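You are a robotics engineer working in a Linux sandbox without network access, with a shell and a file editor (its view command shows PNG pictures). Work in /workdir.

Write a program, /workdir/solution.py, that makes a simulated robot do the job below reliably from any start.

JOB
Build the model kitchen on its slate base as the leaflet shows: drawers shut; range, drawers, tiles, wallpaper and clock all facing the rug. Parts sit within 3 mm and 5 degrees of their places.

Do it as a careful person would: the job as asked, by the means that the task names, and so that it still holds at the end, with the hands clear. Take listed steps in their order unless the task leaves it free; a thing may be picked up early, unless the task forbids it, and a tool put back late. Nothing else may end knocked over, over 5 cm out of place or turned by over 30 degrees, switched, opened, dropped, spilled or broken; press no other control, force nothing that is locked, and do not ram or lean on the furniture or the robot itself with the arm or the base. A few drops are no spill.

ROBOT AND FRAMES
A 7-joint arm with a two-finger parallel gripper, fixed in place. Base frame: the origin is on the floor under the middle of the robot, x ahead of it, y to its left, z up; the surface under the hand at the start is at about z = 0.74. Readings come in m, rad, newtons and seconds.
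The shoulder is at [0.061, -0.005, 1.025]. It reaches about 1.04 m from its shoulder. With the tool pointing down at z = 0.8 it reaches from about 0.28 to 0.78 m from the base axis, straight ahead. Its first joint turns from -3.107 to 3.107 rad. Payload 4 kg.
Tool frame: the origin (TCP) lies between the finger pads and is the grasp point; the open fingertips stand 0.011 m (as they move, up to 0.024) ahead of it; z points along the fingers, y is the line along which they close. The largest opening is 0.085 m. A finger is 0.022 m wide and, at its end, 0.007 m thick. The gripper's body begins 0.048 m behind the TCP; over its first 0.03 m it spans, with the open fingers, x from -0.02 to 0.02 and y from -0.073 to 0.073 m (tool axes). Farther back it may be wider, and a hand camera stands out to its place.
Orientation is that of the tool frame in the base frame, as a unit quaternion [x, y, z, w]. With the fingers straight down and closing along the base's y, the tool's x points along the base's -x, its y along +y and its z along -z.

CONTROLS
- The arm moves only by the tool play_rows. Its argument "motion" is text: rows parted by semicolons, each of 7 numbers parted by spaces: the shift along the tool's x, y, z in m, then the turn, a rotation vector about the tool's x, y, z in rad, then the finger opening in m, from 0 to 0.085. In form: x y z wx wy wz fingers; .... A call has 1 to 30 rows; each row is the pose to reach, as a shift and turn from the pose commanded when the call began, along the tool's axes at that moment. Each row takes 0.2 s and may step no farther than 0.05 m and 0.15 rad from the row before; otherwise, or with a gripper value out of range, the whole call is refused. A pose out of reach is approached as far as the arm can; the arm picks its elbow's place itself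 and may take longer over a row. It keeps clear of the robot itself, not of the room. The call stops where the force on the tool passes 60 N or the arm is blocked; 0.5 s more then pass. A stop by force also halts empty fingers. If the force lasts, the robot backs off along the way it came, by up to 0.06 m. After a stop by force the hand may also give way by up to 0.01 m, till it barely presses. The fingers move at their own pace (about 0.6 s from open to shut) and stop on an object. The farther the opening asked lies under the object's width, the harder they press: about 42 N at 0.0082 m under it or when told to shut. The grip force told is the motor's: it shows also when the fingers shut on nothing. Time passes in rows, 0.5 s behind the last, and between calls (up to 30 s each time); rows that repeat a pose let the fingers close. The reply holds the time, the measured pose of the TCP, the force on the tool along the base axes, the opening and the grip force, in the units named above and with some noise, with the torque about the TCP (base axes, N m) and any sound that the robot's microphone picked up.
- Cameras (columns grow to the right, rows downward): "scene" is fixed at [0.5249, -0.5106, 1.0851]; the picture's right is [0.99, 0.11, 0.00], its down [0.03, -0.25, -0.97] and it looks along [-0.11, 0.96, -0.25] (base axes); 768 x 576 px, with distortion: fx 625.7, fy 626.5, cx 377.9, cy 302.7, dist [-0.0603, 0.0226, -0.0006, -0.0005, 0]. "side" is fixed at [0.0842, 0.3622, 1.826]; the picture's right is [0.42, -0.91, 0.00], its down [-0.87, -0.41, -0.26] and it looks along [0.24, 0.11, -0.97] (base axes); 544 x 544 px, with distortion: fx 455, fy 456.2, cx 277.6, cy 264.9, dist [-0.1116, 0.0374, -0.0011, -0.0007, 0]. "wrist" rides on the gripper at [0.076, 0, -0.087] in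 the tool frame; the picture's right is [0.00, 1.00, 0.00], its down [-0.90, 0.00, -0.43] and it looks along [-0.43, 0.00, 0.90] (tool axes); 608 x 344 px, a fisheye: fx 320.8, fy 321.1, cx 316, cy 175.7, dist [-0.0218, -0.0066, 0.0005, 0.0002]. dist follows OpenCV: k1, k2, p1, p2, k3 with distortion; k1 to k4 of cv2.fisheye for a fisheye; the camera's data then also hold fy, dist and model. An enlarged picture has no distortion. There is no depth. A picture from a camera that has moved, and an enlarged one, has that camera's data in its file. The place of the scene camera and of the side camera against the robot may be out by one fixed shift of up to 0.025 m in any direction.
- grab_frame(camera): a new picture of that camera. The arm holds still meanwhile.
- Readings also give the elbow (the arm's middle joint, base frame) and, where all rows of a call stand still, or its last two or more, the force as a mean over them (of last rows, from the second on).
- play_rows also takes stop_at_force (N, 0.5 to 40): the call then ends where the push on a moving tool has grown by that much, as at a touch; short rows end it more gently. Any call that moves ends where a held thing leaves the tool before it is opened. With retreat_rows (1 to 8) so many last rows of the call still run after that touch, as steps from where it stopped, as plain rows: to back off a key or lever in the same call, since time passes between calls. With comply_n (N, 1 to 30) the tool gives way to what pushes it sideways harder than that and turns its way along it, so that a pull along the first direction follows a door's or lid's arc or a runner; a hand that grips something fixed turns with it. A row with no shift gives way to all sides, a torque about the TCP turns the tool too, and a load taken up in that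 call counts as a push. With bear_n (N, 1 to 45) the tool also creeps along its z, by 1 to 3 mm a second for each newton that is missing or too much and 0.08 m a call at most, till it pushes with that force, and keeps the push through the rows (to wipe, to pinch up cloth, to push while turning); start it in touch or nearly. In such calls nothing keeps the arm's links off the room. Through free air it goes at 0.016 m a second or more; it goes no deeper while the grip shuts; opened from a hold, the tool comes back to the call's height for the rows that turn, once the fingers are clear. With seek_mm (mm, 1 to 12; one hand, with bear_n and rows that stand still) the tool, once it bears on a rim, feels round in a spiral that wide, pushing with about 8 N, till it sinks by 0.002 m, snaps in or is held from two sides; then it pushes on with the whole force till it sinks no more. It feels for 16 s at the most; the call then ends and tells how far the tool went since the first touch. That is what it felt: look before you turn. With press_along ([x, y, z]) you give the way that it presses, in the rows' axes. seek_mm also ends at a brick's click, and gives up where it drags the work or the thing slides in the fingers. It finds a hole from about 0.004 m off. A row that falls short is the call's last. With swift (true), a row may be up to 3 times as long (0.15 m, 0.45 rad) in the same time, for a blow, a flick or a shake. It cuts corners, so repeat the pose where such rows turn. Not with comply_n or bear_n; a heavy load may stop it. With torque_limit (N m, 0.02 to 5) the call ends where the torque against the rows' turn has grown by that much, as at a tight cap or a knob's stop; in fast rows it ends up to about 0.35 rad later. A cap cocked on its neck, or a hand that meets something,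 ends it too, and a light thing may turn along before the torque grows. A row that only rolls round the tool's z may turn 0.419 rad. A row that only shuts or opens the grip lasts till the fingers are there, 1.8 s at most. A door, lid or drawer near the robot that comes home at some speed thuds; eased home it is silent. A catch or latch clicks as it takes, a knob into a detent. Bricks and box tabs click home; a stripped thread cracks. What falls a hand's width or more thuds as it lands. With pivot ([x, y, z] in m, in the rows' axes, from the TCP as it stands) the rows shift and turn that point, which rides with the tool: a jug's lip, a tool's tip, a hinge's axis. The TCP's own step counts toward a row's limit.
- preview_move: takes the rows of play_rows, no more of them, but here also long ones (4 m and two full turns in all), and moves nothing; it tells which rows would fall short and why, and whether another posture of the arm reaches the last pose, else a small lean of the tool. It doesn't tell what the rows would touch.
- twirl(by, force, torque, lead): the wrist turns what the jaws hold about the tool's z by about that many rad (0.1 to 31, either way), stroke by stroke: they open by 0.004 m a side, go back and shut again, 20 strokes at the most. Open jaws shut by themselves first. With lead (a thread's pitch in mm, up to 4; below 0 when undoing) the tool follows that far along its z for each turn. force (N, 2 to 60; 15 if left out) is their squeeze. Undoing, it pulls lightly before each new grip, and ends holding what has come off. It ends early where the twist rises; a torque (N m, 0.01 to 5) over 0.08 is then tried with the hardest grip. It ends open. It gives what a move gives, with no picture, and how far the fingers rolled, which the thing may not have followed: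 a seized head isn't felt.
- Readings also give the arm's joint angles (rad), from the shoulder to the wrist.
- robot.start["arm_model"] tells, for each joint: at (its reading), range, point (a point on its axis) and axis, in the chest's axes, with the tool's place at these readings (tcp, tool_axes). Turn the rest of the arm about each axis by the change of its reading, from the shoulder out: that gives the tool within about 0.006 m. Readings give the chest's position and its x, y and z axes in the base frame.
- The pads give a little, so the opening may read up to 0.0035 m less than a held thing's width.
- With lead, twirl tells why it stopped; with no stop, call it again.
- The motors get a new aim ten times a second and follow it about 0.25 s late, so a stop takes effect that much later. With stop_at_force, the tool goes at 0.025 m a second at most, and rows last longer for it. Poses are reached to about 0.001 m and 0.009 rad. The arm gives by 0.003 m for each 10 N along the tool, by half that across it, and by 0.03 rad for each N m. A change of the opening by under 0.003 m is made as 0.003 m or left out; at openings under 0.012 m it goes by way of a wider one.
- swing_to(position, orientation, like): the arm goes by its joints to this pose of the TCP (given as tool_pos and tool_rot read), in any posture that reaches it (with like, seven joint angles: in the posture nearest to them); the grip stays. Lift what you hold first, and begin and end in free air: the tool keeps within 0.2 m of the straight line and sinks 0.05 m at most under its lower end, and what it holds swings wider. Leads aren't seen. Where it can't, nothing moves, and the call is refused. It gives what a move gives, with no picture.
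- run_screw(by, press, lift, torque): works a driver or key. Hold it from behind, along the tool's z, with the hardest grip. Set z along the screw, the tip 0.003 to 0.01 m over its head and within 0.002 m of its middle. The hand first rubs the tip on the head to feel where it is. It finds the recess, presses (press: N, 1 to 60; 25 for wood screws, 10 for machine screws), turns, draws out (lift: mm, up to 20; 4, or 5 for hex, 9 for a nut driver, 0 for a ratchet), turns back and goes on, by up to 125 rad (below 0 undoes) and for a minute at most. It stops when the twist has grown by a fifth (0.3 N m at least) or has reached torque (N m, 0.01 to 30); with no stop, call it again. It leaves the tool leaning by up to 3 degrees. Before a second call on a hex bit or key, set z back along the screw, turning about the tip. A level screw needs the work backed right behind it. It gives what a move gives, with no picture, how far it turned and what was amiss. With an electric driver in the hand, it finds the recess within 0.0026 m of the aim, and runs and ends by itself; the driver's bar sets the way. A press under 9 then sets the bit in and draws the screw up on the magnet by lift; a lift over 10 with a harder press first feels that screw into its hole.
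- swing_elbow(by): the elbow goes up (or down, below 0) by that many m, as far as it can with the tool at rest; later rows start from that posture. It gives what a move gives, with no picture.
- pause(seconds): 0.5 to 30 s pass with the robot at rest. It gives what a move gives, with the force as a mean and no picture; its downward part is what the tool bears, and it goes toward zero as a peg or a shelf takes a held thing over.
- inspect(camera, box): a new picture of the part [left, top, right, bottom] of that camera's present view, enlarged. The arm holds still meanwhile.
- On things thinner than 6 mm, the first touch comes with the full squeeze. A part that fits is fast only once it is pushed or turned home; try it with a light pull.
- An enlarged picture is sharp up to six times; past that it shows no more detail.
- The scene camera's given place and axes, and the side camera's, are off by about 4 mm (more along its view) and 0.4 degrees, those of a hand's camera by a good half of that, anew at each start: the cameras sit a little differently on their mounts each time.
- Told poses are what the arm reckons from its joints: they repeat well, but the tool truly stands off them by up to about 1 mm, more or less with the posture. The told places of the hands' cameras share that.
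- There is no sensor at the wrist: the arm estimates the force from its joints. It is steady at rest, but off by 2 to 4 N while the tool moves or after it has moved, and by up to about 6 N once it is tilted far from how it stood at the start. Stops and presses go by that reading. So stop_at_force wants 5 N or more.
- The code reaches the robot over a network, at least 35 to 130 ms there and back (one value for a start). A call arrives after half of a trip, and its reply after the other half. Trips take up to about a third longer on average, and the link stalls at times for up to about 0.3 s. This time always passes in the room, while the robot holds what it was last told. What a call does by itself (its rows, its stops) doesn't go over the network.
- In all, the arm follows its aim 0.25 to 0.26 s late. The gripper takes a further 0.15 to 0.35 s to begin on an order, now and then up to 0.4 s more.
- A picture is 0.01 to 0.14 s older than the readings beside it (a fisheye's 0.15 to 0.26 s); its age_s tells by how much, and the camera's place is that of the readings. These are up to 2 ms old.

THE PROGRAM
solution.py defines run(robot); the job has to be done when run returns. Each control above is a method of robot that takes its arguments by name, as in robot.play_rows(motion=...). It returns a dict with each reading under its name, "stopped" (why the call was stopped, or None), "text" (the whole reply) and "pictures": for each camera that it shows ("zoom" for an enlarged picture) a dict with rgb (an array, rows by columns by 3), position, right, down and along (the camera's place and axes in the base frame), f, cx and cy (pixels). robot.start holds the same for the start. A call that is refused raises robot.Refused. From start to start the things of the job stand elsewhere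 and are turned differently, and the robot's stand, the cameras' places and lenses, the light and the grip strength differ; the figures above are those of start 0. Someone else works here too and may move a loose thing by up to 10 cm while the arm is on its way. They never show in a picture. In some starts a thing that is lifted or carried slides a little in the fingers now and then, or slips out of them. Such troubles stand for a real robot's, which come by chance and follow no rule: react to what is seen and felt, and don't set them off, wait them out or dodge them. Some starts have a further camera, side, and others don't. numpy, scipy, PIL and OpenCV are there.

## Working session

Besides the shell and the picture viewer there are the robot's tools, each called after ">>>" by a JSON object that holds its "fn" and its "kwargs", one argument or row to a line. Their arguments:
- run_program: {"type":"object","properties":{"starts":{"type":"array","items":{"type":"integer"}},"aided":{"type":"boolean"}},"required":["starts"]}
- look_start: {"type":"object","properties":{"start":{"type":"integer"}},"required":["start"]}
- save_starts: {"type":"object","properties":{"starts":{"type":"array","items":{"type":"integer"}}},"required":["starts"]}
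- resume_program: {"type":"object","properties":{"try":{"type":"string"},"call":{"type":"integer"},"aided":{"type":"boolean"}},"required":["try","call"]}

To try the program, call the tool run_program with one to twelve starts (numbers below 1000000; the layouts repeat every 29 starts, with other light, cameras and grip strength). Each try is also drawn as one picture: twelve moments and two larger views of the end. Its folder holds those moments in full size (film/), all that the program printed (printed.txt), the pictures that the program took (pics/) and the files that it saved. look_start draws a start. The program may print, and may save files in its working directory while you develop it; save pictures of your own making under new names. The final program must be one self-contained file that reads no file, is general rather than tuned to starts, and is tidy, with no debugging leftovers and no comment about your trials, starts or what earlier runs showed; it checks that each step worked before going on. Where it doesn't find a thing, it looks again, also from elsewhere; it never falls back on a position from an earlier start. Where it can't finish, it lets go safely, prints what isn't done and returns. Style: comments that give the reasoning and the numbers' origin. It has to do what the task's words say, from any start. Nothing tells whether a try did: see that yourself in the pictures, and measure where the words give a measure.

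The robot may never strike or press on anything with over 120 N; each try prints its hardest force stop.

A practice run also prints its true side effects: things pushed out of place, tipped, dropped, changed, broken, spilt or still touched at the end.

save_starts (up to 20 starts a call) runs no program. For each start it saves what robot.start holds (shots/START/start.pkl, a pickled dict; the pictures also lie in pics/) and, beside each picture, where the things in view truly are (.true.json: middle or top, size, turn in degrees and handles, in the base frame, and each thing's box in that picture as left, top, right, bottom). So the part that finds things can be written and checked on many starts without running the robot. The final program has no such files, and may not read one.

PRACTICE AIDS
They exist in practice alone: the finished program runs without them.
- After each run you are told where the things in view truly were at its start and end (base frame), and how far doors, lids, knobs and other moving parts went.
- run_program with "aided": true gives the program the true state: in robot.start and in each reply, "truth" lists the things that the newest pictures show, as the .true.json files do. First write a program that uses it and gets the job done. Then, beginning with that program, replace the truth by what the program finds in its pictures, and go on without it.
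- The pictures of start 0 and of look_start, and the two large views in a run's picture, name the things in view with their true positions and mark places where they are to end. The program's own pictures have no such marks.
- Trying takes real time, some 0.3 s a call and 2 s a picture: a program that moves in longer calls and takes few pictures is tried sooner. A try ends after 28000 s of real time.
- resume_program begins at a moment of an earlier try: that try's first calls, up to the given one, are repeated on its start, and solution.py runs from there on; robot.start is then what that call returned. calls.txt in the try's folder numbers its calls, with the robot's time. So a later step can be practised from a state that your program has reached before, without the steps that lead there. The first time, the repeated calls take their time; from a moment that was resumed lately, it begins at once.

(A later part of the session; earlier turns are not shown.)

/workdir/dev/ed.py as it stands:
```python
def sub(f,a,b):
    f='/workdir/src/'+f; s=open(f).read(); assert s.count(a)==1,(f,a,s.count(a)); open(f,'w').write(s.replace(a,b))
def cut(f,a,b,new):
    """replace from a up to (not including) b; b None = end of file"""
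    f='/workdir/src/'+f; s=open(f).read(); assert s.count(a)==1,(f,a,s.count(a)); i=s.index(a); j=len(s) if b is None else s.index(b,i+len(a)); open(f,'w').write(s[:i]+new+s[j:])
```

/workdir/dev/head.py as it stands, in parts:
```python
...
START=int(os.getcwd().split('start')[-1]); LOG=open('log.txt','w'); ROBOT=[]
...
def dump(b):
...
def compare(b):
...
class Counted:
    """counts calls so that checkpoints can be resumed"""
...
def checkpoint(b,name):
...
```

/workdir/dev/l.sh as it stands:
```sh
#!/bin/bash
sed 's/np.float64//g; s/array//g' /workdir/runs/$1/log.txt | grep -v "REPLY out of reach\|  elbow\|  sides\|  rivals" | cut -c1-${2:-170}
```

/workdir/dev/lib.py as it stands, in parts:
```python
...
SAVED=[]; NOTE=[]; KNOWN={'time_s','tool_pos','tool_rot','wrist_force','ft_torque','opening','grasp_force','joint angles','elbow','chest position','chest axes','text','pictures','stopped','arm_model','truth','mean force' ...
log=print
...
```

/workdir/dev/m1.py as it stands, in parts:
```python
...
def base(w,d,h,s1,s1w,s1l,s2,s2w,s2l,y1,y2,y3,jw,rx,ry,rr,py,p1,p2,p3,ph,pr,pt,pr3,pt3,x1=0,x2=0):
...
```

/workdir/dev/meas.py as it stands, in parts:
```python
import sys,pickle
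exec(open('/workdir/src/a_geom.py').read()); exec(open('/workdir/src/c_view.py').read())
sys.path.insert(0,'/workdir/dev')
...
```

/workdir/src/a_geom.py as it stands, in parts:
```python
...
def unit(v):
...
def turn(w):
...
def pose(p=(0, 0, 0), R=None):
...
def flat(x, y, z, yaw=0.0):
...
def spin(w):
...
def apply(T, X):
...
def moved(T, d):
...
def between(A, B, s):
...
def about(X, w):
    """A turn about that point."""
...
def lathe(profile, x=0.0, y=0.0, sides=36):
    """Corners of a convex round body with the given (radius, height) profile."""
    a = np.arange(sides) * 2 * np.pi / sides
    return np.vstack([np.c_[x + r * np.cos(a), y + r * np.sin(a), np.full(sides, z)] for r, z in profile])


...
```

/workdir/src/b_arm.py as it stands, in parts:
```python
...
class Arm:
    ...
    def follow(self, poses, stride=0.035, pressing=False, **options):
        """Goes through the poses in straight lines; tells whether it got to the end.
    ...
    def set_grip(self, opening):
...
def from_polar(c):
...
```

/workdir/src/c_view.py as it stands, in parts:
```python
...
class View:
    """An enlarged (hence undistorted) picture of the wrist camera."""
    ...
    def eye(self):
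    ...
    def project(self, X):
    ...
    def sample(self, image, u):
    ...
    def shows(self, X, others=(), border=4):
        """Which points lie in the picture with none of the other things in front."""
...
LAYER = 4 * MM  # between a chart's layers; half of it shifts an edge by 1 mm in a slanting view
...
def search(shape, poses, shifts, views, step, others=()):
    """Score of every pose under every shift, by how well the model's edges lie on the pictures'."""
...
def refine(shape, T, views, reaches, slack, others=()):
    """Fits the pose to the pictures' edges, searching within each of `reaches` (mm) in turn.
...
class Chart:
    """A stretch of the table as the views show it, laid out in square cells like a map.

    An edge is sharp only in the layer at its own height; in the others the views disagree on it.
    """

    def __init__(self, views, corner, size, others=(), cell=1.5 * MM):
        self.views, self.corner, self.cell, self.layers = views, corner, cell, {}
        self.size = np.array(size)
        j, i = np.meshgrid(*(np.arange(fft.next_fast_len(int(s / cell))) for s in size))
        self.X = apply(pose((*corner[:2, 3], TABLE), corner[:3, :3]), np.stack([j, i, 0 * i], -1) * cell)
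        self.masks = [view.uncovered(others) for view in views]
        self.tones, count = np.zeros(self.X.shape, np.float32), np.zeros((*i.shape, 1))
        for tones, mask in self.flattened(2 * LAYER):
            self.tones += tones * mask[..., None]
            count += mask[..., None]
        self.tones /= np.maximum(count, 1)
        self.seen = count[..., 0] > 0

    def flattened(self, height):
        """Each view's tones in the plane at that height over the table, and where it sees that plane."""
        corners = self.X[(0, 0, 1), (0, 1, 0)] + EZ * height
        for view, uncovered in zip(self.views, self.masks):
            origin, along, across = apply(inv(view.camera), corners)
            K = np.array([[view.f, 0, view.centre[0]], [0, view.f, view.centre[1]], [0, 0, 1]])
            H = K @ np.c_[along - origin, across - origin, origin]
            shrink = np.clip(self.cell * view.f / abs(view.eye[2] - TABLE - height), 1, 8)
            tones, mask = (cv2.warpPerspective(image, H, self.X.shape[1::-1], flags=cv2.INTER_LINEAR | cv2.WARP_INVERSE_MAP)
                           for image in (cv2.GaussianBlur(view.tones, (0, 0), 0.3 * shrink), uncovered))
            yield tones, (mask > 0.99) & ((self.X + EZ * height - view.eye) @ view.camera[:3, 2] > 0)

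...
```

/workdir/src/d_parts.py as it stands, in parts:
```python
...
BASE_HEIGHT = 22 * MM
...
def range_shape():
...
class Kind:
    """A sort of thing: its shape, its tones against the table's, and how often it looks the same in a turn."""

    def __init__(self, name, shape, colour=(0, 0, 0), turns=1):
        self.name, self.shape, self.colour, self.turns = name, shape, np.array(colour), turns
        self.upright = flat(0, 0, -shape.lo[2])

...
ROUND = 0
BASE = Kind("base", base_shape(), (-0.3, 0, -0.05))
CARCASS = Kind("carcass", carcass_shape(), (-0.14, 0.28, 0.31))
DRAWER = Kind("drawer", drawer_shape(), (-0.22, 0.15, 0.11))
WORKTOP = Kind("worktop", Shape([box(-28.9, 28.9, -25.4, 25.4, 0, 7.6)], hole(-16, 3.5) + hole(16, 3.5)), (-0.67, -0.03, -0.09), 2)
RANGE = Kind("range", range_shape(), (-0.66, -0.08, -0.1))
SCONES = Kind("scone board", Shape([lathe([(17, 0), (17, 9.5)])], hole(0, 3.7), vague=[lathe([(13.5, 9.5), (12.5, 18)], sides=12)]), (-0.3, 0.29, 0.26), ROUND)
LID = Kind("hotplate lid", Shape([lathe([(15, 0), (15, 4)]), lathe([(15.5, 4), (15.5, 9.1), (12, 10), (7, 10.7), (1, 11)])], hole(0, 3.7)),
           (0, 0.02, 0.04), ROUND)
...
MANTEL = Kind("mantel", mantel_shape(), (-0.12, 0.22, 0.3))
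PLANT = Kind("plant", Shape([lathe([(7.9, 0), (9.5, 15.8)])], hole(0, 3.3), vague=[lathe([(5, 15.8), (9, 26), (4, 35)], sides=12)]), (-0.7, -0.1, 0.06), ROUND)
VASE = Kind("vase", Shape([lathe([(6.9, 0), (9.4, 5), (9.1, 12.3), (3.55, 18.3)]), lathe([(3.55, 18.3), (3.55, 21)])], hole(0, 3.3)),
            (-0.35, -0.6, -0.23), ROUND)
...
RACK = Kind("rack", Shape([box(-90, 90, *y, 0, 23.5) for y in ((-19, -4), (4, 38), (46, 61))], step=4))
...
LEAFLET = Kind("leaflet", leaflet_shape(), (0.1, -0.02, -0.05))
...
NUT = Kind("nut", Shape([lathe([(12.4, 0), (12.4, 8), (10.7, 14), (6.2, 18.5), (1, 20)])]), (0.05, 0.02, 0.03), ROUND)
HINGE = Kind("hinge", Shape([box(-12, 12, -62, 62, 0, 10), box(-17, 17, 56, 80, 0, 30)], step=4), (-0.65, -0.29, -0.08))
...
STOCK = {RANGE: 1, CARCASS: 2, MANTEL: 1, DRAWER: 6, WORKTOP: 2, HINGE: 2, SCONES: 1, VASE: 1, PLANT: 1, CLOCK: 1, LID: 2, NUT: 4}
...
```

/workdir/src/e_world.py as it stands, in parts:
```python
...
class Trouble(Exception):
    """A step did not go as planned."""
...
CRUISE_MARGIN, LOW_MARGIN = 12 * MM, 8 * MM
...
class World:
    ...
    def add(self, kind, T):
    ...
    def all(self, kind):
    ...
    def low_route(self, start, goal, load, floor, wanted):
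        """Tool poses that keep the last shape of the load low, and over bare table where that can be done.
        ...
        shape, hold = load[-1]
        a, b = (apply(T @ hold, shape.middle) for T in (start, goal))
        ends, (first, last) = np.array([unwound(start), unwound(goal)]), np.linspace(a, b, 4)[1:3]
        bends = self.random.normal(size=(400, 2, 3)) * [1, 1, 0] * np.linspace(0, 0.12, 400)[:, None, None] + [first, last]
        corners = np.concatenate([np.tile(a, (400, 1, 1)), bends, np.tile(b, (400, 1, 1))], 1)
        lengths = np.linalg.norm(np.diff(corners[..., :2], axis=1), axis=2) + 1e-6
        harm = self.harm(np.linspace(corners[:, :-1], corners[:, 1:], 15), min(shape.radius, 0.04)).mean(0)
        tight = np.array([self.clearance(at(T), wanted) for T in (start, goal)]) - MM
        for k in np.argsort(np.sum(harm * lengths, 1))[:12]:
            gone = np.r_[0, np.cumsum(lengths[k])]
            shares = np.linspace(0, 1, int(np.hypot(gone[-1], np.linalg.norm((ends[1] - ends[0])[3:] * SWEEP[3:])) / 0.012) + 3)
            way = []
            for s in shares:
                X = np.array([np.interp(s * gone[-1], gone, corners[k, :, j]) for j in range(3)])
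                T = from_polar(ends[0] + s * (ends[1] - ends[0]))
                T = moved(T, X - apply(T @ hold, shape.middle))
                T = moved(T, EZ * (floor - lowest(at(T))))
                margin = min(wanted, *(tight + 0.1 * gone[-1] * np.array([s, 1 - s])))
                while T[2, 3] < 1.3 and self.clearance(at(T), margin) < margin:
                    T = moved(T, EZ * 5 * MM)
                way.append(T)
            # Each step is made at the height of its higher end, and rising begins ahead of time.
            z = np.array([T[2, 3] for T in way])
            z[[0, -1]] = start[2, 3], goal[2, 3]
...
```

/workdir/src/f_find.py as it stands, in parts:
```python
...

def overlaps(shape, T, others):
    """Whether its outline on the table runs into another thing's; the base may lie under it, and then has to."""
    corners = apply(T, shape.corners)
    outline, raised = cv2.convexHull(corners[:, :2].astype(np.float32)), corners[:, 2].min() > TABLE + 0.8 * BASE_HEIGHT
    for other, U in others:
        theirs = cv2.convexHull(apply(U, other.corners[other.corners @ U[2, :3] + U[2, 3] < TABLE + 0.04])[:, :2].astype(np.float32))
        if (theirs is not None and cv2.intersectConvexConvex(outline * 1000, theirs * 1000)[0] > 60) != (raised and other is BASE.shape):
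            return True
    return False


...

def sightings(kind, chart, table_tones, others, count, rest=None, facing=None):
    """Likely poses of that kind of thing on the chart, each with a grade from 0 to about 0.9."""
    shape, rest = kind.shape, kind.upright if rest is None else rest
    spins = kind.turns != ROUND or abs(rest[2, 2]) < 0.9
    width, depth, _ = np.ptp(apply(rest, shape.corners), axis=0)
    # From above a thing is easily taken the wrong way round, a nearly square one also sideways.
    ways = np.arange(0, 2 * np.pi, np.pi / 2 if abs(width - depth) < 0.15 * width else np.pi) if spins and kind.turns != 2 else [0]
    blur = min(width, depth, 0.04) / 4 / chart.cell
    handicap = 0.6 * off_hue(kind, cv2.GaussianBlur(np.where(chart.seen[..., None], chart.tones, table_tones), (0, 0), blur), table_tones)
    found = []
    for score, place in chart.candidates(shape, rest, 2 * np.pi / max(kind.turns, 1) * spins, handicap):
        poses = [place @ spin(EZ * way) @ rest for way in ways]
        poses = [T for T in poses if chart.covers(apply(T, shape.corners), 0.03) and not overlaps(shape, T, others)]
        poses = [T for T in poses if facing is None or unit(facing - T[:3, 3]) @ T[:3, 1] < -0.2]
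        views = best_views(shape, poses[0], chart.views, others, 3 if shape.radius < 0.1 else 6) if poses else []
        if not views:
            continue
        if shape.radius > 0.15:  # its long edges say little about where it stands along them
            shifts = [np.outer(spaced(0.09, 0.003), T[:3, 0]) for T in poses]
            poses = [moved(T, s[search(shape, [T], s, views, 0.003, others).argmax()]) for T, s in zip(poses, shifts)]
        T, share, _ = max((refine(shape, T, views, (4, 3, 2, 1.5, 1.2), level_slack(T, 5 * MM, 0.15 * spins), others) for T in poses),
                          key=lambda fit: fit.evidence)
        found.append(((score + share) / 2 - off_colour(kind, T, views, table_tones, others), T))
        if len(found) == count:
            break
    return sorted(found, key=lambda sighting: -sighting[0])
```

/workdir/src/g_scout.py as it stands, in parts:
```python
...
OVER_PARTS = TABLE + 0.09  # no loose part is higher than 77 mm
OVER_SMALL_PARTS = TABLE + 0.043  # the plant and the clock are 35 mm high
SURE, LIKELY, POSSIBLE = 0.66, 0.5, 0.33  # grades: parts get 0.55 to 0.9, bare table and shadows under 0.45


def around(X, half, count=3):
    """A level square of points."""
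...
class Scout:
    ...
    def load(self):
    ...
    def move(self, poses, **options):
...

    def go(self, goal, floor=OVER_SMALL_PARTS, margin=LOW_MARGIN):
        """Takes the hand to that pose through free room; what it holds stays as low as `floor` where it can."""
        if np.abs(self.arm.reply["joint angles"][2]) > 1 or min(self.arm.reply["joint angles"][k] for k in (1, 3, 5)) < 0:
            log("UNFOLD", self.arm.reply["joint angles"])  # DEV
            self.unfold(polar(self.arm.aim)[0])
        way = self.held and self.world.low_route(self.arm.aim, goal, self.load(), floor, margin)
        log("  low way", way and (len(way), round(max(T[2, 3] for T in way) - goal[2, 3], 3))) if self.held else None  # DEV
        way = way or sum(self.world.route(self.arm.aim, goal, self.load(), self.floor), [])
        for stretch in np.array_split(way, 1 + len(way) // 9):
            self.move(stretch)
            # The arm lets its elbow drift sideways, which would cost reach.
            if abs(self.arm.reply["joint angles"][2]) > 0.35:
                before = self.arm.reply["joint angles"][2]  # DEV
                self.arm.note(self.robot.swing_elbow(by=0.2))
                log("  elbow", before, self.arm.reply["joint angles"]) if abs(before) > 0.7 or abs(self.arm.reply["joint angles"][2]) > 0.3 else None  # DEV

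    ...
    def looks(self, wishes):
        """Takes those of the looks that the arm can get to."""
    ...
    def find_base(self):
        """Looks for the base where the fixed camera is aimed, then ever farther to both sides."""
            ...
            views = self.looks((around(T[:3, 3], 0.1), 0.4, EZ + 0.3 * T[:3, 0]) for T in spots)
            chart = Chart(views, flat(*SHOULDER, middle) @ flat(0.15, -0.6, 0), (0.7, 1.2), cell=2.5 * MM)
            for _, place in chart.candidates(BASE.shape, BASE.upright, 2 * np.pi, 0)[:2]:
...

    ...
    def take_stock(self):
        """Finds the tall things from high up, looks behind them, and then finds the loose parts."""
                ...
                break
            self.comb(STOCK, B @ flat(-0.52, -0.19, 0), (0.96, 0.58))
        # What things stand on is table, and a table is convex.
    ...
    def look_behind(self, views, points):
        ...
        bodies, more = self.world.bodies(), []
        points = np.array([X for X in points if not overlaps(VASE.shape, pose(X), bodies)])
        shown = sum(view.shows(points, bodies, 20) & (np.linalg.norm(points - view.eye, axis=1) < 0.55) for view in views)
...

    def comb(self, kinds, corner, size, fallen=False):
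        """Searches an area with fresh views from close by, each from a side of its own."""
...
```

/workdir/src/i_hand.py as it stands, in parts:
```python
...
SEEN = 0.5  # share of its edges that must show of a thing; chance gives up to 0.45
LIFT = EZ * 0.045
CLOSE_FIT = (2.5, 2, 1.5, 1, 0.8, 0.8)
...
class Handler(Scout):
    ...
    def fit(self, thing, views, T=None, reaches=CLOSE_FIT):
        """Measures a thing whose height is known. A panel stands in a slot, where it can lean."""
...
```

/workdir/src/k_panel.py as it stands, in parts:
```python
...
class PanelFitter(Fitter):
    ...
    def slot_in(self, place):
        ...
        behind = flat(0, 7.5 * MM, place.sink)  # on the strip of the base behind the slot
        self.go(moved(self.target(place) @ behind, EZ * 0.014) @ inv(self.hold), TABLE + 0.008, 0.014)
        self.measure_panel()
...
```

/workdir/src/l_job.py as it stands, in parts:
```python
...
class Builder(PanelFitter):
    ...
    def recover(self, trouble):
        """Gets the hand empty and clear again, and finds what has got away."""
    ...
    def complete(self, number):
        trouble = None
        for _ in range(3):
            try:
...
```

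>>> {"fn": "resume_program", "kwargs": {
  "try": "023_start3",
  "call": 1086
}}

```text
start 3: the program ran to its end; ended at 1571 s after 213 calls; force stops 0; side effects: none; picture: runs/039_start3/film.png
truly, at the start (base frame, m): model range middle [0.244, 0.611, 0.778], turned -45.0 degrees; model hotplate lid middle [0.191, 0.514, 0.746], turned -107.0 degrees; model hotplate lid middle [0.177, 0.712, 0.746], turned 141.0 degrees; model scone board middle [0.68, 0.162, 0.749], turned 16.0 degrees; model unit carcass middle [0.036, 0.625, 0.776], turned -74.0 degrees; model worktop middle [0.086, 0.473, 0.744], turned -25.0 degrees; model drawer middle [0.41, 0.183, 0.749], turned 11.0 degrees; model drawer middle [0.495, 0.206, 0.749], turned -40.0 degrees; model drawer middle [0.337, 0.234, 0.749], turned 124.0 degrees; model unit carcass middle [0.141, 0.601, 0.776], turned 173.0 degrees; model worktop middle [0.182, 0.398, 0.744], turned -64.0 degrees; model drawer middle [0.478, 0.127, 0.749], turned -53.0 degrees; model drawer middle [0.548, 0.043, 0.749], turned -128.0 degrees; model drawer middle [0.576, 0.248, 0.749], turned -169.0 degrees; model tile panel middle [0.302, 0.709, 0.81], turned -35.0 degrees; model wallpaper wall middle [0.328, 0.746, 0.843], turned -35.0 degrees
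truly, at the end (base frame, m): model range middle [0.371, 0.412, 0.8], turned -45.0 degrees; model hotplate lid middle [0.375, 0.408, 0.84], turned -107.0 degrees; model hotplate lid middle [0.403, 0.381, 0.84], turned 51.0 degrees; model scone board middle [0.341, 0.443, 0.843], turned 121.0 degrees; model unit carcass middle [0.304, 0.483, 0.798], turned -45.0 degrees; model worktop middle [0.302, 0.482, 0.835], turned -45.0 degrees; model drawer middle [0.438, 0.343, 0.78], turned -45.0 degrees; model drawer middle [0.3, 0.479, 0.819], turned -45.0 degrees; model drawer middle [0.437, 0.342, 0.819], turned -45.0 degrees; model unit carcass middle [0.441, 0.346, 0.798], turned -45.0 degrees; model worktop middle [0.439, 0.344, 0.835], turned -45.0 degrees; model drawer middle [0.437, 0.342, 0.799], turned -45.0 degrees; model drawer middle [0.301, 0.48, 0.78], turned -45.0 degrees; model drawer middle [0.301, 0.48, 0.799], turned -45.0 degrees; model tile panel middle [0.392, 0.434, 0.81], turned -45.0 degrees; model wallpaper wall middle [0.406, 0.448, 0.843], turned -45.0 degrees
```

```bash
cd /workdir; dev/l.sh 039_start3 150 | sed -n '/=== 19/,$p' | grep -v "fit#.*rack" | head -50; grep "BUILT" runs/039_start3/log.txt | cut -c1-100
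```

```text
[1469] === 19 wallpaper wall
[1495]   fit#28 wallpaper wall 0.65 1579 [-0.04 -1.53  0.02] -0.1 lean 0.74
[1495] plan wallpaper wall 1 0.032
[1495]   nip 1 18.0 20.0
[1495] UNFOLD [0.251, 0.668, -0.82, 1.916, 1.44, -0.25, -0.122]
[1510]   fit#29 wallpaper wall 0.77 342 [-0.24  0.02  0.  ] -0.2 lean -0.57
[1512]   fit#30 wallpaper wall 0.78 679 [0.91 1.83 0.  ] 0.1 lean 0.03
[1516]   gripped 8.7 9.147293898948854 17.9 [3.11 0.62 1.95]
[1519]   panel#31 0.72 143 [ 0.   -0.04  0.  ] [ 0.55  0.07 -0.09] 8.4
[1519]   notch [-0.38  1.41 -1.48] [ 0.51  0.23 -0.36] [ 1.45  2.95 -3.6 ]
[1523]   panel#32 0.91 113 [-0.   -0.13  0.  ] [-0.78 -0.02  0.  ] 7.2
[1523]   notch [ 1.07 -3.07 -0.91] [-0.7  -0.17 -0.36] [3.03 1.96 1.06]
[1526]   touched [ 0.07  0.03 -1.62] [3.19 0.94 4.35]
[1530]   gripped 6.9 7.0 36.8 [1.14 1.21 1.83]
[1533]   panel#33 0.74 111 [-0.    0.06 -0.  ] [-0.26 -0.17 -0.02] 6.9
[1533]   low way (30, (0.062))
[1544]   panel#34 0.82 113 [ 0. -0. -0.] [ 0.17 -0.55  0.01] 6.9
[1545]   fit#35 base 0.68 358 [-0.1   0.19  0.  ] -0.1 
[1548]   touched [-0.22  0.47  1.4 ] [0.05 2.49 5.23]
[1550]   panel#36 0.88 114 [-0.   -0.03  0.  ] [-0.11 -0.28 -0.01] 6.9
[1553]   fit#37 base 0.74 757 [ 0.08 -0.13  0.  ] 0.0 
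[1554]   panel#38 0.87 114 [ 0.    0.01 -0.  ] [ 0.13 -0.05  0.04] 6.9
[1555]   corner [-2.48  0.35 18.55] [ 0.24  1.18 -0.03]
[1557]   feel [0. 0. 0.] [-0.55  0.07  0.21] [ 5.52  0.21 -1.02]
[1559]   ease 4 [-0.76  0.21  0.2 ] [ 0.24 -0.2  -0.03] [ 4.19  1.69 -3.45]
[1561]   ease 7 [-0.9   0.27  0.89] [ 0.22 -0.04 -0.14] [ 3.25  0.76 -1.62]
[1564]   ease 16 [-0.21 -0.32 -0.18] [ 0.09 -0.25 -0.14] [ 2.82  1.36 -2.24]
[1570]   fit#40 wallpaper wall 0.92 587 [ 0.38 -0.24 -0.  ] -0.0 lean -0.00
[1570] BUILT 19 wallpaper wall [ 0.44  0.09 -0.  ] -0.0
[1570] CHECKPOINT 19 1299
[1408] BUILT 14 tile panel [ 0.32  0.12 -0.  ] -0.0
[1469] BUILT 15 mantel [-0.5  -0.23  0.  ] 0.1
[1570] BUILT 19 wallpaper wall [ 0.44  0.09 -0.  ] -0.0
```

View /workdir/runs/039_start3/my_wall.png

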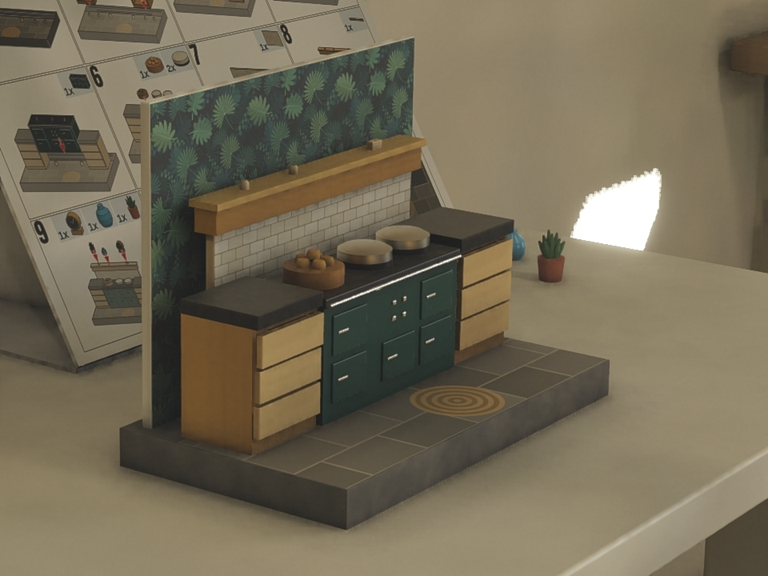

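```bash
cd /workdir
sed -n 250,282p src/c_view.py
```

```text
    def candidates(self, shape, rest, sweep, handicap):
        """Scores and places of a shape that rests like that, turned by up to `sweep`; the best first."""
        p, span, up = apply(rest, shape.p), shape.span @ rest[:3, :3].T, rest[2, :3]
        i = ((shape.n1 @ up > 0.01) != (shape.n2 @ up > 0.01)) | (shape.bright.any(1) & (shape.n1 @ up > 0.3))
        i &= shape.sharp & ~shape.hides(shape.p, 10 * up) & (np.hypot(span[:, 0], span[:, 1]) > 0.1 * MM)
        p, span, level = p[i, :2] @ [1, 1j] / self.cell, span[i, :2] @ [1, 1j], np.round(p[i, 2] / LAYER)
        levels = [k for k in np.unique(level) if np.abs(span[level == k]).sum() > 0.12 * np.abs(span).sum()] or [np.median(level)]
        weights = -span ** 2 / np.abs(span) / np.abs(span[np.isin(level, levels)]).sum()  # the normal's angle, doubled
        best, best_yaw = np.full(self.X.shape[:2], -1.0), np.zeros(self.X.shape[:2])
        for yaw in np.arange(0, sweep + 1e-9, np.clip(1.4 / np.abs(p).max(), 1.5 * DEG, 10 * DEG)):
            spun, spectrum = np.exp(1j * (yaw - yaw_of(self.corner))), 0
            for k in levels:
                template, at = np.zeros(best.shape, np.complex64), np.round(p[level == k] * spun)
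                np.add.at(template, (at.imag.astype(int) % len(best), at.real.astype(int) % best.shape[1]), weights[level == k] * spun ** 2)
                spectrum = spectrum + self.layer(k * LAYER) * fft.fft2(template).conj()
            score = fft.ifft2(spectrum).real
            best_yaw[score > best] = yaw
            best = np.maximum(best, score)
        apart_cells = 2 * int(15 * MM / self.cell) + 1
        rank = best - handicap
        i, j = np.nonzero((rank == cv2.dilate(rank, np.ones((apart_cells, apart_cells)))) & (best > 0.25))
        order = np.argsort(-rank[i, j])[:200]
        return [(best[k], flat(*self.X[k], best_yaw[k])) for k in zip(i[order], j[order])]


def calibrate(shape, T, views):
    """Finds how the wrist camera truly sits on its mount, from views of a thing of known height.

    Each view is fitted on its own first, since the mount can be off by 6 mm. Returns the mount,
    the thing's pose and how many views agreed.
    """
    seen = []
    for view in views:
```

```bash
cd /workdir; cat > dev/t1.py <<'E'
exec(open('/workdir/dev/lib.py').read())
for r,i,pts in (('038_start1',106,{'pot':(180,287),'leaf':(235,275),'table':(120,200)}),('038_start3',11,{'pot':(265,250),'leaf':(265,305),'table':(380,150),'base':(60,180),'mantel':(340,350)})):
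    L=pickle.load(open(f'runs/{r}/log.pkl','rb')); l=L['pics'][i]; v=View(l['pic'],L['M'],l['opening'])
    t=cv2.GaussianBlur(v.tones,(0,0),4)
    print(L['tones'],{k:(t[int(p[1]*608/480),int(p[0]*608/480)]-L['tones']).round(2).tolist() for k,p in pts.items()})
E
python dev/t1.py | sed 's/0000[0-9]*//g; s/9999[0-9]*//g'
```

```text
[4.71 0.14 0.25] {'pot': [-0.23, 0.67, 0.15], 'leaf': [-0.73, -0.43, 0.17], 'table': [0.20, -0.01, -0.00]}
[4.67 0.1  0.2 ] {'pot': [-0.34, 0.63, 0.1], 'leaf': [-0.62, -0.47, 0.14], 'table': [0.11, 0.00, 0.02], 'base': [-0.15, -0.00, -0.01], 'mantel': [-0.01, 0.23, 0.34]}
```

```bash
cd /workdir; python - <<'E'
exec(open('/workdir/dev/ed.py').read())
# chart at any level
sub('c_view.py','"""A stretch of the table as the views show it, laid out in square cells like a map.','"""A stretch of a level surface as the views show it, laid out in square cells like a map.')
sub('c_view.py',"self.X = apply(pose((*corner[:2, 3], TABLE), corner[:3, :3]), np.stack([j, i, 0 * i], -1) * cell)","self.X = apply(corner, np.stack([j, i, 0 * i], -1) * cell)")
sub('c_view.py',"in the plane at that height over the table, and","in the plane at that height over the surface, and")
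sub('c_view.py',"abs(view.eye[2] - TABLE - height)","abs(view.eye[2] - corners[0, 2])")
sub('g_scout.py',"chart = Chart(views, flat(*SHOULDER, middle) @","chart = Chart(views, flat(*SHOULDER[:2], TABLE, middle) @")
# colours
sub('d_parts.py','''    def __init__(self, name, shape, colour=(0, 0, 0), turns=1):
        self.name, self.shape, self.colour, self.turns = name, shape, np.array(colour), turns''','''    def __init__(self, name, shape, colours=(0, 0, 0), turns=1):
        self.name, self.shape, self.colours, self.turns = name, shape, np.atleast_2d(colours), turns''')
sub('d_parts.py',"sides=12)]), (-0.7, -0.1, 0.06), ROUND)","sides=12)]),\n             [(-0.7, -0.1, 0.06), (-0.4, 0.65, 0.13), (-0.8, -0.45, 0.16)], ROUND)")
sub('d_parts.py','RANGE = Kind("range", range_shape(), (-0.66, -0.08, -0.1))','RANGE = Kind("range", range_shape(), [(-0.66, -0.08, -0.1), (-0.9, -0.6, -0.15)])')
cut('f_find.py','def overlaps(','def sightings(','''def footprint(X):
    return cv2.convexHull((X[:, :2] / MM).astype(np.float32))


def misplaced(shape, T, others, leeway=0.0):
    """Whether it would hang in the air, or run into another thing by more than that share of its outline."""
    corners = apply(T, shape.corners)
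    outline, bottom = footprint(corners), corners[:, 2].min()
    carried = on_table = bottom < TABLE + 0.012
    for other, U in others:
        theirs = apply(U, other.corners)
        low = theirs[theirs[:, 2] < bottom + 0.04]
        area = cv2.intersectConvexConvex(outline, footprint(low))[0] if len(low) else 0
        rise = theirs[:, 2].max() - bottom  # pegs stand up to 7 mm out of a top
        if area > 60 + leeway * cv2.contourArea(outline) and (on_table or rise > 8 * MM):
            return True
        carried |= area > 0 and abs(rise) < 8 * MM
    return not carried


def off_hue(kind, tones, table_tones):
    """How far tones are from the nearest of this kind's hues, which count from the table's. Full sun washes hues out."""
    seen, glare, offs = (tones - table_tones)[..., 1:], np.clip((tones[..., 0] - 4.9) / 0.4, 0, 1), []
    for hue in kind.colours[:, 1:]:
        depth = np.clip(seen @ hue / (hue @ hue + 1e-6), 0.75 - 0.55 * glare, 1.3)
        offs.append(np.linalg.norm(seen - depth[..., None] * hue, axis=-1))
    return np.maximum(np.min(offs, 0) - 0.07 - 0.1 * glare, 0)


def off_colour(kind, T, views, table_tones, others):
    """How much the colour within the outline speaks against this kind; brightness counts against the table round it."""
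    shape, random, offs = kind.shape, np.random.default_rng(0), []
    inside = apply(T, shape.middle + 0.75 * np.sqrt(random.random((60, 1))) * (random.choice(shape.p, 60) - shape.middle))
    outside = lathe([(shape.radius + 0.012, TABLE)], *apply(T, shape.middle)[:2])
    for view in views:
        spots = inside[view.shows(inside, others)], outside[view.shows(outside, [*others, (shape, T)])]
        if len(spots[0]):
            tones, table = (view.sample(view.tones, view.project(X))[:, 0] if len(X) else table_tones[None] for X in spots)
            darker = np.abs(np.median(tones[:, 0]) - np.median(table[:, 0]) - kind.colours[:, 0]).min()
            offs.append(0.6 * np.median(off_hue(kind, tones, table_tones)) + 0.08 * np.clip(darker - 0.35, 0, 1))
    return np.median(offs) if offs else 0.1


''')
sub('f_find.py',"def sightings(kind, chart, table_tones, others, count, rest=None, facing=None):","def sightings(kind, chart, table_tones, others, count, rest=None, facing=None):")
sub('f_find.py',"    shape, rest = kind.shape, kind.upright if rest is None else rest\n","    shape, leeway, rest = kind.shape, 0.0 if rest is None else 0.4, kind.upright if rest is None else rest\n")
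sub('f_find.py',"not overlaps(shape, T, others)]","not misplaced(shape, T, others, leeway)]")
open('/workdir/src/f_find.py','a').write('''

def attitudes(kind, seeds):
    """Poses round these ones, tilted in steps of 6 mm at the rim, and for a small thing all its other attitudes too."""
    shape, X = kind.shape, apply(seeds[0], kind.shape.middle)
    steps = np.arange(-3, 4) * min(6 * MM / shape.radius, 10 * DEG)
    poses = [about(apply(T, shape.middle), seeds[0][:3, :3] @ w) @ T for T in seeds for w in across(seeds[0], steps)]
    if shape.radius < 0.06:
        z = np.linspace(-0.99, 0.99, 80)
        ups = np.c_[np.sqrt(1 - z * z)[:, None] * np.c_[np.cos(2.4 * np.arange(80)), np.sin(2.4 * np.arange(80))], z]  # a golden spiral
        if kind.turns == ROUND:
            ups = [turn(EX * a * DEG) @ EZ for a in range(5, 180, 10)]
        tilts = [turn(unit(np.cross(up, EZ)) * np.arccos(up[2])) for up in ups]
        poses += [pose(X, turn(EZ * yaw * DEG) @ R) @ pose(-shape.middle) for R in tilts for yaw in range(0, 360, 15)]
    return poses


def across(T, steps):
    """A grid of turns about the two of a pose's axes that are nearest to level."""
    a, b = np.eye(3)[np.argsort(np.abs(T[2, :3]))[:2]]
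    return [s * a + t * b for s in steps for t in steps]


def lies(shape, T, others):
    """Whether it touches the table or another thing there, and runs into neither."""
    nearest = min(apply(T, shape.corners)[:, 2].min() - TABLE, *(gap(shape, T, *body, 4 * MM) for body in others))
    return -2.5 * MM < nearest < 3 * MM


def settle(kind, seeds, views, table_tones, others):
    """The grade and the pose of a thing that lies somewhere near the seeds: any way up, or leaning on something."""
    shape, poses = kind.shape, attitudes(kind, seeds)
    step = max(0.1 * min(shape.radius, 0.04), 2.5 * MM)
    shifts = np.array(list(itertools.product(*[np.arange(-2, 3) * step] * 2, np.arange(-2, 4) * step)))
    scores = search(shape, poses, shifts, views, step)
    starts = [moved(poses[k], shifts[scores[k].argmax()]) for k in np.argsort(-scores.max(1))[:30]]
    fits = [refine(shape, T, views, (4, 3, 2, 1.2, 0.8, 0.6), (4 * MM,) * 3 + (0.15, 0.15, 0.15 * (kind.turns != ROUND)), others) for T in seeds + starts]
    fits = [fit for fit in fits if lies(shape, fit.T, others)]
    graded = [(fit.evidence - fit.length * off, fit.share - off, fit.T) for fit in fits for off in [off_colour(kind, fit.T, views, table_tones, others)]]
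    _, grade, T = max(graded, key=lambda entry: entry[0], default=(0, 0, seeds[0]))
    return grade, levelled(kind, T)


def levelled(kind, T):
    """The pose without what is mere noise in its tilt; a round thing is spun so that its x is level."""
    middle = apply(T, kind.shape.middle)
    if kind.turns == ROUND and abs(T[2, 2]) < 0.999:
        T = T @ spin(EZ * np.arctan2(T[2, 0], -T[2, 1]))
    up = T[:3, :3] @ max((rest[2, :3] for rest in kind.rests), key=lambda up: up @ T[2, :3])
    if up[2] > np.cos(1.2 * MM / min(kind.shape.radius, 0.04)):
        T = about(middle, unit(np.cross(up, EZ)) * np.arccos(min(up[2], 1))) @ T
        height = apply(T, kind.shape.corners)[:, 2].min() - TABLE
        T = moved(T, EZ * sum(level - height for level in (0, BASE_HEIGHT) if abs(level - height) < 2.5 * MM))
    return T
''')
s=open('/workdir/src/g_scout.py').read().replace('overlaps(','misplaced(');open('/workdir/src/g_scout.py','w').write(s)
cut('g_scout.py','    def comb(self',None,'''    def comb(self, corner, size):
        """Fresh views of an area from close by, each from a side of its own."""
        xs, ys = (np.linspace(0, s, 2 * int(np.ceil(s / 0.17)) + 1)[1::2] for s in size)
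        spots = [apply(corner, (x, y, 0.01)) for k, y in enumerate(ys) for x in xs[::1 - 2 * (k % 2)]]
        spots = [X for X in spots if not misplaced(VASE.shape, pose(X), [thing.body for thing in self.world.all(LEAFLET)])] or spots
        spots *= 3 if len(spots) == 1 else 1
        sides = [turn(EZ * a) @ EX for a in self.world.random.uniform(0, 7) + 2.2 * np.arange(len(spots))]
        return self.looks((around(X, 0.07), 0.26, EZ + 0.3 * side) for X, side in zip(spots, sides))

    def chart(self, views, corner, size, level=TABLE):
        taller = [(shape, T) for shape, T in self.world.bodies() if level == TABLE or apply(T, shape.corners)[:, 2].max() > level + 8 * MM]
        return Chart(views, corner @ flat(-0.03, -0.03, level - TABLE), np.add(size, 0.06), taller, 1.2 * MM)

    def whole_table(self):
        return self.base.T @ flat(-0.52, -0.19, -BASE_HEIGHT), (0.96, 0.58)

    def missing(self, kind):
        return STOCK[kind] - len(self.world.all(kind))

    def find(self, kinds, chart):
        """Adds what is missing of these kinds to the world, after a closer look where there is doubt."""
        for kind in kinds:
            if self.missing(kind) <= 0:
                continue
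            for grade, T in sightings(kind, chart, self.table_tones, self.world.bodies(), self.missing(kind) + 4):
                if self.missing(kind) <= 0 or grade < POSSIBLE or misplaced(kind.shape, T, self.world.bodies()):
                    continue
                seen, first = kind, grade  # DEV
                seen = kind
                if kind in (NUT, HINGE):
                    if grade < 0.45:
                        continue
                elif grade < SURE or kind is LID:
                    grade, seen, T = self.examine(kind, T)
                log(f"{kind.name} {first:.2f} -> {seen.name} {grade:.2f}", apply(inv(self.base.T), T[:3, 3])[:2] / MM)  # DEV
                if grade > LIKELY or seen in (NUT, HINGE) and grade > 0.4:
                    self.world.add(seen, T)

    def examine(self, kind, T):
        """Looks at a doubtful find from close by; returns the grade, kind and pose that suit it best."""
        X, radius, bodies = apply(T, kind.shape.middle), kind.shape.radius, self.world.bodies()
        aside = np.cross(EZ, unit(X - SHOULDER))
        views = self.looks((around(X, radius / 2), 0.2 + radius, EZ + side * aside, radius + 0.04) for side in (-0.3, 0.3))
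        chart = Chart(views, pose((*(X[:2] - radius - 0.025), TABLE)), (2 * radius + 0.05,) * 2, bodies, MM)
        rivals = [rival for rival in STOCK if self.missing(rival) > 0 and 0.6 < rival.shape.radius / radius < 1.6]
        found = [(grade, rival, U) for rival in rivals for grade, U in sightings(rival, chart, self.table_tones, bodies, 2)]
        return max(found, key=lambda find: find[0], default=(0, kind, T))

    def hunt(self, kind, views, corner, size, ruled_out):
        """Searches the views for a thing that has fallen: on any of its sides, on the table or on top of something."""
        shape, bodies, middle, found = kind.shape, self.world.bodies(), apply(corner, (*np.divide(size, 2), 0)), []
        tops = [apply(thing.T, thing.shape.solids[0])[:, 2].max() for thing in self.world.things
                if thing.kind in TOPS and np.linalg.norm(thing.centre - middle) < thing.shape.radius + np.linalg.norm(size) / 2]
        for level in [TABLE, *{round(top / LAYER): top for top in tops}.values()]:
            chart = self.chart(views, corner, size, level)
            found += [find for rest in kind.rests for find in sightings(kind, chart, self.table_tones, bodies, 2, rest)]
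        found, best = [(grade, apply(T, shape.middle), T) for grade, T in sorted(found, key=lambda find: -find[0])], (FALLEN, None)
        for _ in range(3):
            found = [find for find in found if all(np.linalg.norm(find[1] - X) > 0.015 for X in ruled_out)]
            if not found or found[0][0] < 0.8 * POSSIBLE or best[0] > SURE:
                break
            X, turned = found[0][1], self.world.random.uniform(0, 7)
            first = len(SAVED)  # DEV
            close = self.looks((around(X, shape.radius / 2), 0.15 + shape.radius, EZ + 0.45 * turn(EZ * (turned + 2.1 * k)) @ EX, shape.radius + 0.03)
                               for k in range(3))
            seeds = [T for _, Y, T in found if np.linalg.norm(Y - X) < shape.radius][:5]
            grade, T = settle(kind, seeds, close, self.table_tones, bodies)
            log(f"hunt#{first} {kind.name} {found[0][0]:.2f} -> {grade:.2f}", apply(inv(self.base.T) @ T, shape.middle) / MM, "up", T[2, :3])  # DEV
            for entry in SAVED[first:]:  # DEV
                entry["fits"] = [(kind.name, T)]  # DEV
            best = max(best, (grade, T), key=lambda entry: entry[0])
            ruled_out.append(X)
        if best[1] is not None:
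            self.world.add(kind, best[1])

    def recover_from(self, kind, X, fallen):
        """Finds a part again that was last known to be at X: round there, farther off, then all over the table."""
        wanted, ruled_out = self.missing(kind) - 1, []
        areas = [(pose((X[0] - half, X[1] - half, TABLE)), (2 * half, 2 * half)) for half in (0.08, 0.16)[1 - fallen:]]
        for area in areas + [self.whole_table()]:
            views = self.comb(*area)
            if not fallen:
                self.find([kind], self.chart(views, *area))
            if self.missing(kind) > wanted:
                self.hunt(kind, views, *area, ruled_out)
            if self.missing(kind) <= wanted:
                return
''')
sub('g_scout.py',"            self.comb(STOCK, B @ flat(-0.52, -0.19, 0), (0.96, 0.58))","            self.find(STOCK, self.chart(self.comb(*self.whole_table()), *self.whole_table()))")
sub('g_scout.py',"bare table and shadows under 0.45\n","bare table and shadows under 0.45\nFALLEN = 0.52  # the least grade of a fit in all six ways; chance gets nearer to it\nTOPS = BASE, RACK, CARCASS, WORKTOP, RANGE, MANTEL\n")
# low carry
sub('g_scout.py',"OVER_SMALL_PARTS = TABLE + 0.043  # the plant and the clock are 35 mm high\n","CARRY = TABLE + 0.008  # what slips out of the fingers should not fall far\n")
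sub('g_scout.py','''    def go(self, goal, floor=OVER_SMALL_PARTS, margin=LOW_MARGIN):
        """Takes the hand to that pose through free room; what it holds stays as low as `floor` where it can."""''','''    def go(self, goal, margin=LOW_MARGIN):
        """Takes the hand to that pose through free room; what it holds stays low where it can."""''')
sub('g_scout.py',"self.load(), floor, margin)","self.load(), CARRY, margin)")
sub('k_panel.py',"TABLE + 0.008, 0.014)","0.014)")
sub('i_hand.py',"LIFT = EZ * 0.045","LIFT = EZ * 0.01")
sub('e_world.py','''        for k in np.argsort(np.sum(harm * lengths, 1))[:12]:''','''        yaw = np.sum((ends[1] - ends[0])[[0, 5]])
        for k, level in itertools.product(np.argsort(np.sum(harm * lengths, 1))[:12], (True, False)):''')
sub('e_world.py','''                T = from_polar(ends[0] + s * (ends[1] - ends[0]))
''','''                # Turning about the upright keeps the load level; where the arm cannot do that, its own lean counts.
                T = spin(EZ * s * yaw) @ between(start, spin(EZ * -yaw) @ goal, s) if level else from_polar(ends[0] + s * (ends[1] - ends[0]))
''')
E
cat > dev/sol_drop.py <<'E'
exec(open('/workdir/dev/head.py').read())
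RND=np.random.default_rng(START)
class Dropper(Builder):
    armed=False; done=set()
    def take(self,thing,plan):
        super().take(thing,plan)
        self.armed=self.number not in self.done and self.number in self.which
    def go(self,goal,margin=LOW_MARGIN):
        if self.held and self.armed:
            self.armed=False; self.done.add(self.number)
            way=self.world.low_route(self.arm.aim,goal,self.load(),CARRY,margin)
            if way:
                k=int(len(way)*RND.uniform(0.45,1)); g=self.arm.grip
                for st in np.array_split(way[:k],1+k//9): self.move(st)
                self.arm.grip=self.arm.opening+5*MM; self.arm.follow(way[k:k+2]); self.arm.set_grip(g)
                raise Trouble('injected drop')
        super().go(goal,margin)
def run(robot):
    b=Dropper(Counted(robot)); ROBOT.append(b); b.which=WHICH
    try:
        b.take_stock(); compare(b); checkpoint(b,'stock'); del SAVED[:]
        for n in range(LAST):
            b.number=n
            try: b.complete(n); checkpoint(b,str(n))
            except Trouble as t:
                log('GAVEUP',n,t); log(traceback.format_exc()[-600:])
                if n in (0,1,10,14,15): break
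                b.recover(t)
    except Exception: log(traceback.format_exc())
    dump(b)
WHICH={0,3,6,8,9,11,12,13,15,16,17,18}; LAST=20
E
cp dev/sol_drop.py solution.py; sed -i 's/for _ in range(3):\n            try/X/' src/l_job.py; python - <<'E'
exec(open('/workdir/dev/ed.py').read())
sub('l_job.py',"for _ in range(3):","for _ in range(5):")
E
cat > dev/r.sh <<'E'
#!/bin/bash
# short report of runs NNN
for d in /workdir/runs/$1_*; do echo "--- $(basename $d): $(grep -c BUILT $d/log.txt) built; $(grep COMPARE $d/log.txt | cut -d' ' -f2-)"; grep -E "TROUBLE|DROPPED|UNFOLD|Error|Trouble:|stage|hunt|GAVEUP|nudge|AUDIT|missing \['" $d/log.txt | grep -v "injected\|raise \|log(" | sed 's/np.float64//g; s/array//g; s/the arm stopped (stopped in row [0-9]*: the held thing left.*/SLIP/; s/  */ /g; s/\.[0-9][0-9]\([] ]\)/.\1/3g' | cut -c1-${2:-130}; done
E
python -c "
exec(open('/workdir/dev/lib.py').read())
for k in (PLANT,DRAWER,MANTEL,LID): print(k.name,len(attitudes(k,[flat(0.5,0,TABLE)])), [levelled(k,about((0.5,0,0.75),(0.02,0.01,0))@flat(0.5,0,TABLE)@r)[2].round(3).tolist() for r in k.rests][:2])
"
```

```text
plant 481 [[0.0, -0.0, 1.0, 0.74], [-0.0, -1.0, -0.029, 0.75]]
drawer 1969 [[0.0, -0.0, 1.0, 0.74], [0.0, -1.0, -0.0, 0.764]]
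mantel 49 [[0.0, -0.0, 1.0, 0.74], [-0.0, -0.986, 0.169, 0.747]]
hotplate lid 481 [[0.0, -0.0, 1.0, 0.74], [0.0, -1.0, 0.02, 0.755]]
```

```bash
cd /workdir; python - <<'E'
exec(open('/workdir/dev/ed.py').read())
sub('a_geom.py',"a = np.arange(sides) * 2 * np.pi / sides","a = (np.arange(sides) + 0.5) * 2 * np.pi / sides")
E
```

```text
(no output)
```

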